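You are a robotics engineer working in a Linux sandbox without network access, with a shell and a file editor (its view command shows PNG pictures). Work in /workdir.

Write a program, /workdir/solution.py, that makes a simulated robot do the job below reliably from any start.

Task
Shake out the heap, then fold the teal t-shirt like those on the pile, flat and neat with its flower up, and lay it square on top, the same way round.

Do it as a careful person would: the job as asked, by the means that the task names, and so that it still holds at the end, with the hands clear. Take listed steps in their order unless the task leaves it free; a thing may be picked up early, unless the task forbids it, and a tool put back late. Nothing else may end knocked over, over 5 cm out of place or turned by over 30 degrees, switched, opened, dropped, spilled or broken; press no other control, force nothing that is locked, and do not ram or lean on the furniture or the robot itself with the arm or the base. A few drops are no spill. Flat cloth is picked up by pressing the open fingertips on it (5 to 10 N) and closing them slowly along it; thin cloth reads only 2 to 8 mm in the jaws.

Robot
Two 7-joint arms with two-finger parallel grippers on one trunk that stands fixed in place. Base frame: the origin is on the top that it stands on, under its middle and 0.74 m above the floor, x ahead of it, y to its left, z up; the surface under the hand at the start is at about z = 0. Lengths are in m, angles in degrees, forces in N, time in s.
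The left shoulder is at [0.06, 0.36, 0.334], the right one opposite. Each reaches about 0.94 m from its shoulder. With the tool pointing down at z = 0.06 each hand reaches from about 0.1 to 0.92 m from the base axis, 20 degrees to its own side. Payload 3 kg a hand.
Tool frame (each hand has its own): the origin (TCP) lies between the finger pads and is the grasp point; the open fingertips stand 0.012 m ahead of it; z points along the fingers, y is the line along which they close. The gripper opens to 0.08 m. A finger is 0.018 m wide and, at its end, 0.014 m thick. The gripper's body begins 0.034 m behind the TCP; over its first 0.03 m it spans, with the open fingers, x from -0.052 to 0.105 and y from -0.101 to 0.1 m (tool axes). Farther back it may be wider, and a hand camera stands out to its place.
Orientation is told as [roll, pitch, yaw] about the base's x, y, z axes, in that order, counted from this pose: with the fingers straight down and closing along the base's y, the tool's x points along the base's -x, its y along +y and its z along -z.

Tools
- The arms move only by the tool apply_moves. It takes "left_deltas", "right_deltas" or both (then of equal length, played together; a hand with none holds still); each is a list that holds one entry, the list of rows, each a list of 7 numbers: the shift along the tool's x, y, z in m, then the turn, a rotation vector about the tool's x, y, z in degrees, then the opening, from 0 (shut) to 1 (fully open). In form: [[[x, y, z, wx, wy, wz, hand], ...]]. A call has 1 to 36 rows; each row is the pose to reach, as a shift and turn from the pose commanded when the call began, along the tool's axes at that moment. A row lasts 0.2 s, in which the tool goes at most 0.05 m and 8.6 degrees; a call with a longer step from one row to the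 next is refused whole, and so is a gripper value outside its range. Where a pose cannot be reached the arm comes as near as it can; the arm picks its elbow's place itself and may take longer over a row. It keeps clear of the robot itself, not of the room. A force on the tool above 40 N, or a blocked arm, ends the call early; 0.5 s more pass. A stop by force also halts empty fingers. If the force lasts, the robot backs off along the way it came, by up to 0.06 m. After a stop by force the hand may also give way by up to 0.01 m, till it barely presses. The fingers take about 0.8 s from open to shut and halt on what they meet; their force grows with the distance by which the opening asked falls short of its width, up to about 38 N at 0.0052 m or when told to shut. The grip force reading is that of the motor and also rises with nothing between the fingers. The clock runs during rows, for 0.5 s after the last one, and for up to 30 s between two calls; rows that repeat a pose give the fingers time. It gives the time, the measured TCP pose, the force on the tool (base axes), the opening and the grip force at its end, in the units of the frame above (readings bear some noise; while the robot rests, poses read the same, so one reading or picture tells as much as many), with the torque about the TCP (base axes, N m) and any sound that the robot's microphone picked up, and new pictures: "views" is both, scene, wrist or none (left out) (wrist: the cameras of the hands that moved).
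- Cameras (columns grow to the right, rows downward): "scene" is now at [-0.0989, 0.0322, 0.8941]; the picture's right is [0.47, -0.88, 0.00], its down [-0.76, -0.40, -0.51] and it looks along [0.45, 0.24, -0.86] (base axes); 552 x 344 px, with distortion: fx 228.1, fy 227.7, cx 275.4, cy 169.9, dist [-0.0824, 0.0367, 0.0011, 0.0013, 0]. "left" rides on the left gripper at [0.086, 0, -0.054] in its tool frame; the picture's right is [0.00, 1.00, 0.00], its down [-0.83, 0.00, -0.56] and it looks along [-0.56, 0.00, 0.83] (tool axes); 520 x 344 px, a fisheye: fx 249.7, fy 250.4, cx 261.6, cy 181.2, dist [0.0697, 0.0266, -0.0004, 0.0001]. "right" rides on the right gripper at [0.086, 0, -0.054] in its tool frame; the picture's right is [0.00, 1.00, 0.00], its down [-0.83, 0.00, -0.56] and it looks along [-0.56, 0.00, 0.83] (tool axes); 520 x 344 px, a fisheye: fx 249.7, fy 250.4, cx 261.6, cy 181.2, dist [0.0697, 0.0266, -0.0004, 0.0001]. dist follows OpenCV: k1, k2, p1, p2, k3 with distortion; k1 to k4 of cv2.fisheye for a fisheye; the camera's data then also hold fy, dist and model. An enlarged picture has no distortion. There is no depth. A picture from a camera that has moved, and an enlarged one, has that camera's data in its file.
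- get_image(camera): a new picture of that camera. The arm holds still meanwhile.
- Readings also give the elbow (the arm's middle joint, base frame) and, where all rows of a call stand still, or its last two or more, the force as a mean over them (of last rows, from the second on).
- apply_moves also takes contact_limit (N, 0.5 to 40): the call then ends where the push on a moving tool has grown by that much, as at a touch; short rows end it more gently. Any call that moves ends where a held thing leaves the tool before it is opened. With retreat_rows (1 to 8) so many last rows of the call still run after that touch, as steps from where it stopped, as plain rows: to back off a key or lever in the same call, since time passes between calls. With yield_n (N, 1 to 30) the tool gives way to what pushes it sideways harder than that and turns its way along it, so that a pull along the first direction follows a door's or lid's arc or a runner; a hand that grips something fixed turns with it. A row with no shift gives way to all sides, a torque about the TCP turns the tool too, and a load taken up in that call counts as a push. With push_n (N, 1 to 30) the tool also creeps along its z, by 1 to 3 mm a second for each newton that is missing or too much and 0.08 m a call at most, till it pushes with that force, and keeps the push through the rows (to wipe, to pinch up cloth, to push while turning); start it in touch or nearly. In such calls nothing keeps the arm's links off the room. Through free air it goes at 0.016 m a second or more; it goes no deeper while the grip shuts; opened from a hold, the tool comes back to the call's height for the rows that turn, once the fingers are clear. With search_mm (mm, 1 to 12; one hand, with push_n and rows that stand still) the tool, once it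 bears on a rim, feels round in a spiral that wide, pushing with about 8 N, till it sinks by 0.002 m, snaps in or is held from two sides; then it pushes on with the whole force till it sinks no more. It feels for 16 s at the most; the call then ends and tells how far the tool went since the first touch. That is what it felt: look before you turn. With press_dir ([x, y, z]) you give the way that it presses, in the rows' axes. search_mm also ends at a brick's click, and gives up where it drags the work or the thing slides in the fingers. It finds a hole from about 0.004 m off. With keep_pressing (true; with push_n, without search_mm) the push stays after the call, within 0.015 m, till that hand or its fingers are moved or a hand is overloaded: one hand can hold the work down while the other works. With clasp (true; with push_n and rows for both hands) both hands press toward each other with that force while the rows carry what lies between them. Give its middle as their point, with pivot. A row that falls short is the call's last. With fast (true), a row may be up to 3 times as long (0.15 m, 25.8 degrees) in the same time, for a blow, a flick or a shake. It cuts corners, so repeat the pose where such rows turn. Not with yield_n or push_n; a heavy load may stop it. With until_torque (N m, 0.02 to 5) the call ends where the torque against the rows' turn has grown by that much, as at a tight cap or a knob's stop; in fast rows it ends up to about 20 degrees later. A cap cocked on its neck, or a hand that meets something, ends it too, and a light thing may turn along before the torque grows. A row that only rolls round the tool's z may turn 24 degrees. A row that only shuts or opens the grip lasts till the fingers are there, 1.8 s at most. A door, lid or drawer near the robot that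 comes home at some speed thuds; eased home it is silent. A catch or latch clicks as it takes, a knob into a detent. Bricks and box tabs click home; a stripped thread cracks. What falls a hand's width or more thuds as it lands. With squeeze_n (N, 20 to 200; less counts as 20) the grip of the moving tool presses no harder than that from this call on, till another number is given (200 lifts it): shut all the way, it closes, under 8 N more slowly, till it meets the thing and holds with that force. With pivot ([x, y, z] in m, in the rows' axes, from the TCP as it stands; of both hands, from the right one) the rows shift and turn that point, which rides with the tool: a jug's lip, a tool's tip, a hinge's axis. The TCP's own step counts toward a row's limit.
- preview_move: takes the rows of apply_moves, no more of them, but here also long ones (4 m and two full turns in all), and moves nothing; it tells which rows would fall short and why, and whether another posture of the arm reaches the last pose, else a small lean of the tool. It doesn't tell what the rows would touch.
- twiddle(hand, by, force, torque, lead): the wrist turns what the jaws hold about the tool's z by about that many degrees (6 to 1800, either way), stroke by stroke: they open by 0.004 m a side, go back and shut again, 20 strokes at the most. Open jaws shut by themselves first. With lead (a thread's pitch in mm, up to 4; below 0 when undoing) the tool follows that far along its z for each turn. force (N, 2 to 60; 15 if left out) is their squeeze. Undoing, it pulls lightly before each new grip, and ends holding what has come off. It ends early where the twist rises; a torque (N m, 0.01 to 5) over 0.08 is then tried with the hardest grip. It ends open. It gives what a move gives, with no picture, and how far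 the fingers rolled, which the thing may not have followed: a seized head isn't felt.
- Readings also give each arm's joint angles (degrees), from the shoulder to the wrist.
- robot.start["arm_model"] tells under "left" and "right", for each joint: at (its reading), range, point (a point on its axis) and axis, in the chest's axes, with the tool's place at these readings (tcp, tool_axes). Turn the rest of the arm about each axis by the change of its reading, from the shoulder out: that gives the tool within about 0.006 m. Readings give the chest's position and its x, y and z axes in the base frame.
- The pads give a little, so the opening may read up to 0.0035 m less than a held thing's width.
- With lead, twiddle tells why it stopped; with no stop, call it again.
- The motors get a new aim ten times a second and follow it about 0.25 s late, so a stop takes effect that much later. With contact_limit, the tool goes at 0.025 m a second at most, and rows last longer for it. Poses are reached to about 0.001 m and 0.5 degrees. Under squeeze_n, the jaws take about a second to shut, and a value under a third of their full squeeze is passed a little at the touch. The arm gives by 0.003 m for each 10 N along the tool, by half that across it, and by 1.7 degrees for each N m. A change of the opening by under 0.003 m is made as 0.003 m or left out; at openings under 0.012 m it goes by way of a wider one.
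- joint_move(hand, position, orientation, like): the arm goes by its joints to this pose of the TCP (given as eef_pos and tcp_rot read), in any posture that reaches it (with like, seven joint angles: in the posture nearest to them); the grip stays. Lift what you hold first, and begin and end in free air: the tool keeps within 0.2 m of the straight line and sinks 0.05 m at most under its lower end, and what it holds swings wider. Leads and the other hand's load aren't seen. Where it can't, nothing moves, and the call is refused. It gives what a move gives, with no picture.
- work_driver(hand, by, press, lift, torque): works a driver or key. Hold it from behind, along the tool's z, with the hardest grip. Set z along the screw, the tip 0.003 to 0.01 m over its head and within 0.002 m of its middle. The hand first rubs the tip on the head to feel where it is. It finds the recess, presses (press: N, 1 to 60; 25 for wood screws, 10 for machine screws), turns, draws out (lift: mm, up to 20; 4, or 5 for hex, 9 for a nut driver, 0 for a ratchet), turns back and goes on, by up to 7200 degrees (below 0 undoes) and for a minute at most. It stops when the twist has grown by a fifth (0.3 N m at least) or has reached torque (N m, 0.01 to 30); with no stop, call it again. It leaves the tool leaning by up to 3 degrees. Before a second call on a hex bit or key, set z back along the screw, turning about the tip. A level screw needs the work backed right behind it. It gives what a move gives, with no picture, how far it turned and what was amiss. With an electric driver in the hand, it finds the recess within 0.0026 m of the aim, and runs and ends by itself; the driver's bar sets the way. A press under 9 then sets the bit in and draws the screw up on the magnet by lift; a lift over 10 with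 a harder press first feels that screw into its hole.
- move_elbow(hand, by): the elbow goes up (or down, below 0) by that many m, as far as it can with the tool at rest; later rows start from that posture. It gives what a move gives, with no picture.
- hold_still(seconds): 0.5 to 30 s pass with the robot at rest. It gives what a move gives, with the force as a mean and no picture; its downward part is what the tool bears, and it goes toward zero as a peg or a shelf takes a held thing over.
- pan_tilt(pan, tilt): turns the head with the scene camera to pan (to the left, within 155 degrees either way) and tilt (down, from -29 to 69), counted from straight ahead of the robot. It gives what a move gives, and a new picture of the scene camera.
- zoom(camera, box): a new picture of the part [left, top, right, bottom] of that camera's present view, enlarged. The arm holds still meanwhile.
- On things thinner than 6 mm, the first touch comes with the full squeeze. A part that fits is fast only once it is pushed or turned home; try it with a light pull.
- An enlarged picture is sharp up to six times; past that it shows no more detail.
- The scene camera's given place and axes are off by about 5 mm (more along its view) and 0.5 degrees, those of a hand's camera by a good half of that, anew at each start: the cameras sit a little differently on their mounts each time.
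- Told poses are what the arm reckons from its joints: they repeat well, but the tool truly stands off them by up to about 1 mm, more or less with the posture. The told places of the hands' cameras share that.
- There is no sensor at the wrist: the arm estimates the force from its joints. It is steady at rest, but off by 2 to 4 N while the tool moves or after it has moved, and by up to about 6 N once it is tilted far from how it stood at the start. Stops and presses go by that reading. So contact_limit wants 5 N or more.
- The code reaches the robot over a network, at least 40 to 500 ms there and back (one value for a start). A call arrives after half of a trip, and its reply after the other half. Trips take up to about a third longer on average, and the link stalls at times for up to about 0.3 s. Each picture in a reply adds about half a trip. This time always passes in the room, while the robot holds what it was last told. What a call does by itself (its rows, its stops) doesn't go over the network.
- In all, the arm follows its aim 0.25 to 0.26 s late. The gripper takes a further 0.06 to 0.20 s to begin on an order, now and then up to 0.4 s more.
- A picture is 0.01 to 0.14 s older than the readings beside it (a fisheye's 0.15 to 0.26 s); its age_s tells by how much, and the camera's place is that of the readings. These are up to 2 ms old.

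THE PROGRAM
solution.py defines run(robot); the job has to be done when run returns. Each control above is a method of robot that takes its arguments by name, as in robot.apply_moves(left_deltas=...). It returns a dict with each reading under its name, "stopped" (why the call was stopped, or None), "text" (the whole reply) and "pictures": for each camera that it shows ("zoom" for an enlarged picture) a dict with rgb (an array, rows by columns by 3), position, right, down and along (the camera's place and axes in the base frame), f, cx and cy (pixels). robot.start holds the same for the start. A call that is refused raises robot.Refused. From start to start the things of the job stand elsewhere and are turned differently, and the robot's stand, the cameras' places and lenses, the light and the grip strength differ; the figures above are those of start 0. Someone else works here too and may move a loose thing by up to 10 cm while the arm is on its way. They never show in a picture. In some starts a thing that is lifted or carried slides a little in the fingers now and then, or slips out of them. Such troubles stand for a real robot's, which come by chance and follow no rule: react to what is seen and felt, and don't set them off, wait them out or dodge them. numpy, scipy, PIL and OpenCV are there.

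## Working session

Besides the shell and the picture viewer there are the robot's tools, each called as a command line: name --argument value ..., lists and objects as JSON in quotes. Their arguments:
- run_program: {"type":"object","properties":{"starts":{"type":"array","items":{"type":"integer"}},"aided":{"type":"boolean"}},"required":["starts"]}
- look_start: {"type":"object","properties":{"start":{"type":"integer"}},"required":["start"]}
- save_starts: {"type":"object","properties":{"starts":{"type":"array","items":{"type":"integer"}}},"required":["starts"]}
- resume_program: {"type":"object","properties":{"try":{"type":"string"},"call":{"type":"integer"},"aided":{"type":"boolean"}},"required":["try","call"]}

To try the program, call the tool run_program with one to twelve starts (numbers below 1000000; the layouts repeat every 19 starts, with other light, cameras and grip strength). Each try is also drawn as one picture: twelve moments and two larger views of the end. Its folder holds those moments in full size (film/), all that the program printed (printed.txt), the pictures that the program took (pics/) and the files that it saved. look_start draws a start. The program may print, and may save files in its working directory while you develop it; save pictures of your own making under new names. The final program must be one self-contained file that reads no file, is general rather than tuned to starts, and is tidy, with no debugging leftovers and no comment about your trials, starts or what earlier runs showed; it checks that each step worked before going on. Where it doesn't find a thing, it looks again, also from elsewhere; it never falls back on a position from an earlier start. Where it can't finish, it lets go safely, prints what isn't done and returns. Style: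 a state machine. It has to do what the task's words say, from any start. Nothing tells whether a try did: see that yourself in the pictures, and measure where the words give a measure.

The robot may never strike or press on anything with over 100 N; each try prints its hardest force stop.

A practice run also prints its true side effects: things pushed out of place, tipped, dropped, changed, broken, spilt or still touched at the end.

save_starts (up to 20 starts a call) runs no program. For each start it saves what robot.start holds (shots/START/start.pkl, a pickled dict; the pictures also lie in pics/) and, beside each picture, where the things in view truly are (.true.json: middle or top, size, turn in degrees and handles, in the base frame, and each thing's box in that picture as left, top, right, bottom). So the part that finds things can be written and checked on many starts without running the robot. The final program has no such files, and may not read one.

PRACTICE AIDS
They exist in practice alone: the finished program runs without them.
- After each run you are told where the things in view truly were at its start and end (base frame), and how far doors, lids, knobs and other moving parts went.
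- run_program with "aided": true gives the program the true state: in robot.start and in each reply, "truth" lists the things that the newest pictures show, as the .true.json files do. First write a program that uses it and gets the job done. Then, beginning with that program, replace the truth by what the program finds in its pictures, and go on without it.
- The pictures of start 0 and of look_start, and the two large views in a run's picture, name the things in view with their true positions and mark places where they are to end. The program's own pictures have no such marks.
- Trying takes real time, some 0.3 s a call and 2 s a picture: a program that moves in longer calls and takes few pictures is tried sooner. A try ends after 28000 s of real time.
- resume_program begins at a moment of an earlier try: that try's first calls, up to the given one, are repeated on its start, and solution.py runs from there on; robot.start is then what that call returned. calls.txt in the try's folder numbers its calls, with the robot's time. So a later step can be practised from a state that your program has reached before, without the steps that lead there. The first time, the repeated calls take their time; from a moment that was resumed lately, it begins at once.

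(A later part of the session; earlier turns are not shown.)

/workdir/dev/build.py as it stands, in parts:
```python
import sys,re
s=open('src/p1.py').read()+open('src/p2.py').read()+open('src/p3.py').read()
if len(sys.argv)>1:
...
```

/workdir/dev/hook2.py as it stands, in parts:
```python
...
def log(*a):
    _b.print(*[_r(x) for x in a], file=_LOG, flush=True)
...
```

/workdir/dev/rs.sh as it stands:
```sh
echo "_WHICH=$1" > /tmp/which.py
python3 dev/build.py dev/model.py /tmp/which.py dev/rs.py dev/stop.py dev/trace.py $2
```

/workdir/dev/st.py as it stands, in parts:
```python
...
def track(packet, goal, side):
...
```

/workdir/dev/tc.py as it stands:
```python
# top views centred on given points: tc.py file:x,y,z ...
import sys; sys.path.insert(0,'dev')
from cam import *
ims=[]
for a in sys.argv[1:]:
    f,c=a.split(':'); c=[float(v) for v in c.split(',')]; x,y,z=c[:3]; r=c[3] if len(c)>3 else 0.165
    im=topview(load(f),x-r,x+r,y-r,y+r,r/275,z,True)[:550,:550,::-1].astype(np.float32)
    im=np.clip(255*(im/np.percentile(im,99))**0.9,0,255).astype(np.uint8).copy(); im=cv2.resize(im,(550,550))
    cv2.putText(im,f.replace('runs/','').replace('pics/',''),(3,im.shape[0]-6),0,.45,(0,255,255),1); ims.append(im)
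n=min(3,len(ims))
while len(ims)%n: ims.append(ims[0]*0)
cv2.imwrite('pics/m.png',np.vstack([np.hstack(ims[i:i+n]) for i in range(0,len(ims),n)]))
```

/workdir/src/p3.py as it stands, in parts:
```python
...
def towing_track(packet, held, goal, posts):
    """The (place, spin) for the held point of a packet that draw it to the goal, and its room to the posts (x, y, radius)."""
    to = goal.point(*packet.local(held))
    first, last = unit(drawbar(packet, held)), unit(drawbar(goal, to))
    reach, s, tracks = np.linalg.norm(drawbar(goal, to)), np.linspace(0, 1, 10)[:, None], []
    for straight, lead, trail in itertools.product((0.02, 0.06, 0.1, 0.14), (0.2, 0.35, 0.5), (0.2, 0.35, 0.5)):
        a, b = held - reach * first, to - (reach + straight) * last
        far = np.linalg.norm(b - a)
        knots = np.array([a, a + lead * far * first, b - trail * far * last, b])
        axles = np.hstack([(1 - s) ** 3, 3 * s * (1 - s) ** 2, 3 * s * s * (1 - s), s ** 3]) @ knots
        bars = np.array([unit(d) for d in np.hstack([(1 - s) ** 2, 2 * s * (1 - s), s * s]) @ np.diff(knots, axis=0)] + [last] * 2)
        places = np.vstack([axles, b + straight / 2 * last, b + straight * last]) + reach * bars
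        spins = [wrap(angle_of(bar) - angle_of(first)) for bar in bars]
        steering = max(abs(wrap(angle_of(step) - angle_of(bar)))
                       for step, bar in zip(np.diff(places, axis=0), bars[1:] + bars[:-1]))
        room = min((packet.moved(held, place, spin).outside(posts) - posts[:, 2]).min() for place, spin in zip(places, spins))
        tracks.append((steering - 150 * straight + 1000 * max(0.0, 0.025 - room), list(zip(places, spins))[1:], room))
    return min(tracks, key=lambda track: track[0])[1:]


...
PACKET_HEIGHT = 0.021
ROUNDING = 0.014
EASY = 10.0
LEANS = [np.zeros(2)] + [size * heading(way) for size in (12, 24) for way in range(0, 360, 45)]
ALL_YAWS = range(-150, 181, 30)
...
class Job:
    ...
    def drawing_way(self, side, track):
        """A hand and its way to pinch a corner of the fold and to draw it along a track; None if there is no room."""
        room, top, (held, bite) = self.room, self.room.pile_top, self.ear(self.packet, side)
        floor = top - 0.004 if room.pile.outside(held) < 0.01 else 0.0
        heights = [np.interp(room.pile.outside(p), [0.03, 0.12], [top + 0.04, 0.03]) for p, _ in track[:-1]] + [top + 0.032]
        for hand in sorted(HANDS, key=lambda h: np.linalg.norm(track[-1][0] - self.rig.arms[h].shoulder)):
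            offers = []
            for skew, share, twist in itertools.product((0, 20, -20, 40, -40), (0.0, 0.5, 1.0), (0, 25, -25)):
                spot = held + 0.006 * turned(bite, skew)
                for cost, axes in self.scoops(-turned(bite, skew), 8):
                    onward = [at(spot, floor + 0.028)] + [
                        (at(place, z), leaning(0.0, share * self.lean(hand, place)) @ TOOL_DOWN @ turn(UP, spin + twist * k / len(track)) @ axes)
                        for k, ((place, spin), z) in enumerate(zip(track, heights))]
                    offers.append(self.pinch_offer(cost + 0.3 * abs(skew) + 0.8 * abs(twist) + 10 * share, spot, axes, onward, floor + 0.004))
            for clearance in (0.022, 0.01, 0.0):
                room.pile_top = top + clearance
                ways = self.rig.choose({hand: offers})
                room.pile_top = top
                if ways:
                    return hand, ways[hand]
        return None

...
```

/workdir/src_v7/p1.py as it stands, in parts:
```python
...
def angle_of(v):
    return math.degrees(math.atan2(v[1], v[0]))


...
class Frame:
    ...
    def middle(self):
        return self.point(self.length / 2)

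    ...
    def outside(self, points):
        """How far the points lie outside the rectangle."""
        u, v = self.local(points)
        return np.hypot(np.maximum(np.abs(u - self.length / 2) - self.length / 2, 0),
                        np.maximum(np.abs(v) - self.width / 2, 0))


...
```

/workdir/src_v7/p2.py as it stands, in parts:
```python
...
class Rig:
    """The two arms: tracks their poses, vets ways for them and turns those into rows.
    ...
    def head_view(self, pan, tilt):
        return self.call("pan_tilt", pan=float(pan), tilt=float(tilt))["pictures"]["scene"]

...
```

View /workdir/pics/m.png

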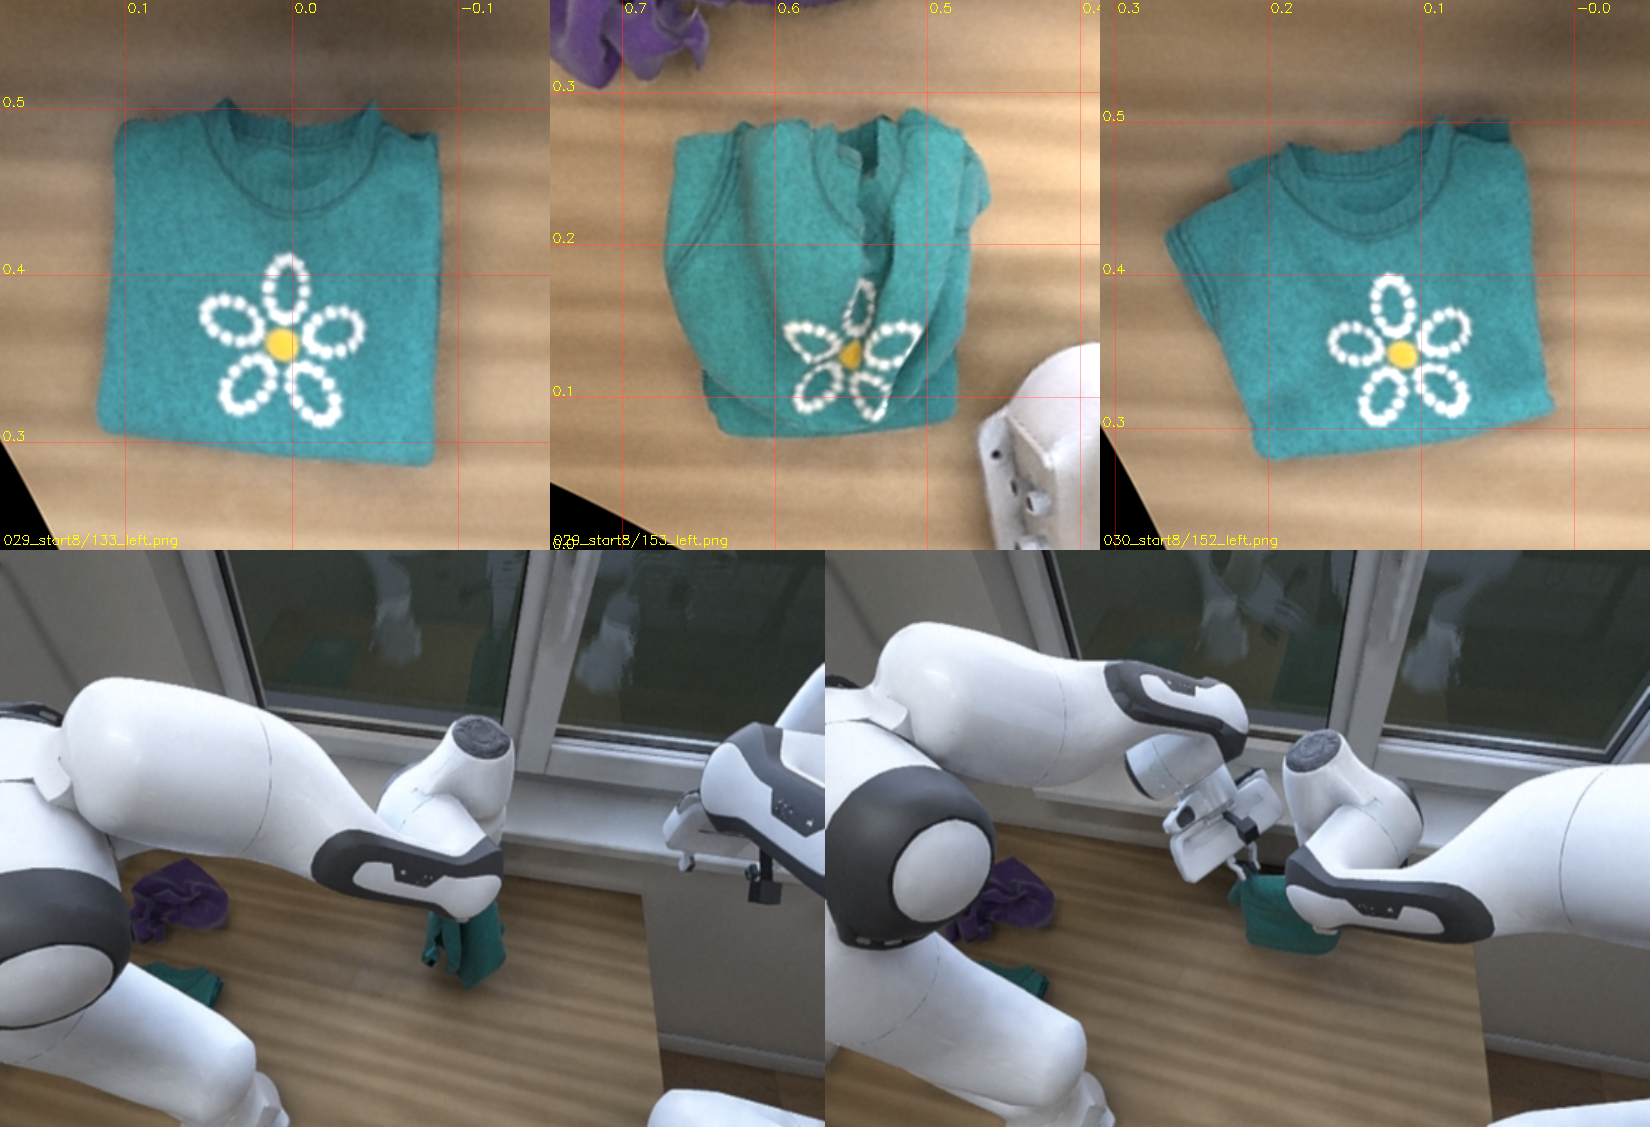

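```bash
cd /workdir && python3 - <<'EOF'
s=open('src/p3.py').read()
s=s.replace('''        heights = [np.interp(room.pile.outside(p), [0.03, 0.12], [top + 0.04, 0.03]) for p, _ in track[:-1]] + [top + 0.032]
''','''        heights = [min(np.interp(np.linalg.norm(p - track[-1][0]), [0.0, 0.035, 0.075], [top + 0.032, top + 0.07, top + LIFT]),
                       np.interp(room.pile.outside(p), [0.0, 0.03, 0.12], [top + LIFT, top + 0.05, 0.03]),
                       floor + 0.035 + 0.8 * np.linalg.norm(p - held)) for p, _ in track]
''')
s=s.replace('ROUNDING = 0.014\n','ROUNDING = 0.014\nLIFT = 0.105\n')
s=s.replace('''+ [last] * 2)
        places = np.vstack([axles, b + straight / 2 * last, b + straight * last]) + reach * bars''','''+ [last] * 4)
        places = np.vstack([axles, b + np.linspace(0.25, 1, 4)[:, None] * straight * last]) + reach * bars''')
open('src/p3.py','w').write(s)
EOF
cat > dev/split.py <<'EOF'
import sys as _sys
_play = Rig.play
def _play2(self, paths, **o):
    if _sys._getframe(2).f_code.co_name == 'draw' and _sys._getframe(1).f_code.co_name == 'move' and len(next(iter(paths.values()))) > 9:
        n = len(next(iter(paths.values())))
        self.head_view(angle_of(self.room.pile.middle() + [0.1, 0]), 65)
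        cuts = [0, n - 11, n - 8, n - 5, n]
        for i, j in zip(cuts, cuts[1:]):
            _play(self, {h: p[i:j] for h, p in paths.items()}, views='both', **o)
            log('   PILE', [(t['centre'], t['yaw']) for t in self.now.get('truth') or [] if 'yaw' in t])
    else:
        _play(self, paths, **o)
Rig.play = _play2
EOF
python3 dev/fzt.py 9 10 0; sh dev/rs.sh 0 dev/split.py
```

```text
9 9 ok [0.    0.026 0.003] [[('left', [0.16, 0.3, 0.07], -11, 55)], [('left', [0.11, 0.15, 0.07], -63, 45)]] {'own': 0.029, 'wall': 0.05, 'gnd': 0.021} cpu 3.0
```

resume_program --try "031_start47" --call 149 --aided true

```text
start 47: the program ran to its end; ended at 410 s after 21 calls; force stops 0; side effects: none; picture: runs/037_start47/film.png
truly, at the start (base frame, m): teal t-shirt middle [0.212, -0.191, 0.032], its own corners (two of the hem, then the upper outer ends) [[0.133, -0.195, 0.001], [0.205, -0.186, 0.001], [0.262, -0.289, 0.001], [0.157, -0.114, 0.001]], the middle of its top edge [0.296, -0.213, 0.005], 20% lying open
truly, at the end (base frame, m): teal t-shirt middle [0.217, 0.204, 0.056], its own corners (two of the hem, then the upper outer ends) [[0.304, 0.2, 0.051], [0.249, 0.11, 0.053], [0.22, 0.18, 0.047], [0.268, 0.232, 0.052]], the middle of its top edge [0.323, 0.155, 0.043], 28% lying open; purple cloth middle [0.517, 0.384, 0.016], its own corners [[0.483, 0.496, 0.001], [0.429, 0.361, 0.013], [0.491, 0.226, 0.022], [0.628, 0.407, 0.001]], 37% lying open; folded teal t-shirt middle [0.244, 0.202, 0.031], turned -106.0 degrees; folded teal t-shirt middle [0.255, 0.201, 0.01], turned -108.0 degrees
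truly, parts that move: window handle turns from 0 (shut) to 90 (open) degrees: 0 at the start, 0 to 0 on the way, 0 at the end
check_stack: the packet does not lie square on the pile
The shirt lies folded on the pile.
```

```bash
cd /workdir; cut -c1-200 runs/037_start47/log.txt | sed -n '12,60p'; ls runs/037_start47/pics | grep png | tr '\n' ' '
```

```text
   as_folded Frame([0.144, 0.23] -15deg 0.222x0.183) [0.209, 0.214] 44.868 0.037
STATE tow after call 6 wall 22
   pinch {'left': [[0.404, -0.035, 0.02], 8.336, [-0.477, -0.192, -0.858]]}
#7 apply n=7 t=385.0 w=26 | l 0.438 -0.020 0.079 F 0.9 -0.1 -1.5 w 0.0446 q 19 31 20 118 21 51 28
#8 apply n=3 t=386.3 w=31 | l 0.413 -0.029 0.035 F 2.5 -0.2 0.1 w 0.0446 q 21 36 20 119 22 45 28
#9 apply n=12 t=389.4 w=60 | l 0.408 -0.050 0.023 F 1.2 3.8 5.4 w 0.0043 q 23 39 20 117 22 43 29
#10 TRUE {"corners":[[0.382,-0.051,0.003],[0.397,-0.21,0.018],[0.602,-0.197,0.015],[0.59,-0.03,0.016]],"top_z":0.039,"own_corners":[[0.566,-0.08,0.009],[0.552,-0.173,0.008],[0.495,-0.13,0.005],[0.52,-
#11 apply n=6 t=393.1 w=95 | l 0.306 0.061 0.093 F 0.7 0.6 -2.6 w 0.0040 q 14 12 27 147 32 44 18
#11 TRUE {"corners":[[0.281,0.061,0.074],[0.286,-0.095,0.02],[0.488,-0.074,0.016],[0.471,0.094,0.015]],"top_z":0.094,"own_corners":[[0.447,0.045,0.009],[0.439,-0.051,0.008],[0.378,-0.008,0.005],[0.402
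   PILE [[[0.245, 0.201, 0.031], -106.0], [[0.255, 0.201, 0.01], -108.0]]
#12 apply n=3 t=394.7 w=109 | l 0.270 0.121 0.144 F 2.4 -1.2 -2.7 w 0.0040 q 12 -5 26 156 32 57 14
#12 TRUE {"corners":[[0.244,0.124,0.127],[0.24,-0.022,0.043],[0.427,0.005,0.015],[0.403,0.175,0.027]],"top_z":0.145,"own_corners":[[0.385,0.126,0.012],[0.375,0.03,0.009],[0.316,0.075,0.013],[0.352,0.1
   PILE [[[0.245, 0.201, 0.031], -106.0], [[0.255, 0.201, 0.01], -108.0]]
#13 apply n=3 t=396.2 w=125 | l 0.229 0.205 0.146 F 3.6 0.1 -2.0 w 0.0040 q 8 -11 23 162 22 68 10
#13 TRUE {"corners":[[0.162,0.071,0.052],[0.347,0.02,0.014],[0.386,0.183,0.045],[0.202,0.212,0.133]],"top_z":0.147,"own_corners":[[0.354,0.137,0.043],[0.306,0.059,0.01],[0.272,0.109,0.054],[0.316,0.15
   PILE [[[0.245, 0.201, 0.031], -106.0], [[0.255, 0.201, 0.01], -108.0]]
#14 apply n=5 t=398.8 w=152 | l 0.186 0.307 0.073 F 1.7 0.2 0.8 w 0.0040 q -0 5 14 168 7 58 -1
#14 TRUE {"corners":[[0.099,0.162,0.067],[0.285,0.078,0.058],[0.35,0.246,0.052],[0.157,0.316,0.064]],"top_z":0.086,"own_corners":[[0.304,0.2,0.051],[0.249,0.11,0.053],[0.22,0.18,0.047],[0.268,0.232,0.
   PILE [[[0.244, 0.202, 0.031], -106.0], [[0.255, 0.201, 0.01], -108.0]]
   let_go {'left': [[0.186, 0.307, 0.074], -8.379, [-0.769, 0.079, -0.635]]}
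#15 apply n=1 t=400.3 w=165 | l 0.186 0.307 0.073 F 1.6 0.5 0.7 w 0.0403 q -0 5 14 168 7 58 -1
#16 apply n=3 t=401.6 w=173 | l 0.240 0.301 0.118 F -0.6 1.2 0.1 w 0.0403 q -1 0 14 160 6 71 -1
#17 apply n=6 t=403.7 w=175 | l 0.421 0.298 0.359 F 0.8 0.7 -2.2 w 0.0799 q -3 -34 11 147 7 68 4
STATE check_stack after call 17 wall 175
#18 apply n=11 t=406.8 w=178 | r 0.257 0.151 0.339 F -0.5 -1.7 1.2 w 0.0799 q -16 -24 74 125 50 61 94
#19 TRUE {"corners":[[0.097,0.162,0.064],[0.284,0.077,0.056],[0.35,0.246,0.051],[0.163,0.329,0.055]],"top_z":0.084,"own_corners":[[0.304,0.2,0.051],[0.249,0.11,0.053],[0.22,0.18,0.047],[0.268,0.232,0.
   PILE [[[0.244, 0.202, 0.031], -106.0]]
#20 apply n=10 t=409.9 w=183 | r 0.421 -0.493 0.360 F -0.9 1.0 -1.1 w 0.0799 q -19 -30 -1 144 -0 66 -20
   goal Frame([0.15, 0.229] -15deg 0.220x0.190) packet Frame([0.135, 0.249] -21deg 0.220x0.190) spin -5.8 misfit 0.03 pulls []
PRINT check_stack: the packet does not lie square on the pile
#21 TRUE {"corners":[[0.097,0.162,0.064],[0.284,0.077,0.056],[0.35,0.246,0.051],[0.163,0.329,0.055]],"top_z":0.084,"own_corners":[[0.304,0.2,0.051],[0.249,0.11,0.053],[0.22,0.18,0.047],[0.268,0.232,0.
   PILE [[[0.244, 0.202, 0.031], -106.0]]
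PRINT The shirt lies folded on the pile.
188_right.png 191_right.png 197_scene.png 198_left.png 198_scene.png 199_left.png 199_scene.png 200_left.png 200_scene.png 201_left.png 201_scene.png 206_right.png 208_scene.png 
```

```bash
cd /workdir && Q=runs/037_start47/pics; python3 dev/tc.py $Q/206_right.png:0.245,0.2,0.055,0.2; python3 - <<'EOF'
import cv2,numpy as np
m=cv2.imread('/workdir/pics/m.png'); Q='/workdir/runs/037_start47/pics/'
r=[cv2.resize(cv2.imread(Q+f'{k}_left.png'),(550,364)) for k in (199,200,201)]
s=[cv2.resize(cv2.imread(Q+f'{k}_scene.png')[60:260,176:376],(550,550),interpolation=cv2.INTER_CUBIC) for k in (200,208)]
cv2.imwrite('/workdir/pics/m.png',np.vstack([np.hstack([m]+s),np.hstack(r)]))
EOF
```

```text
(no output)
```

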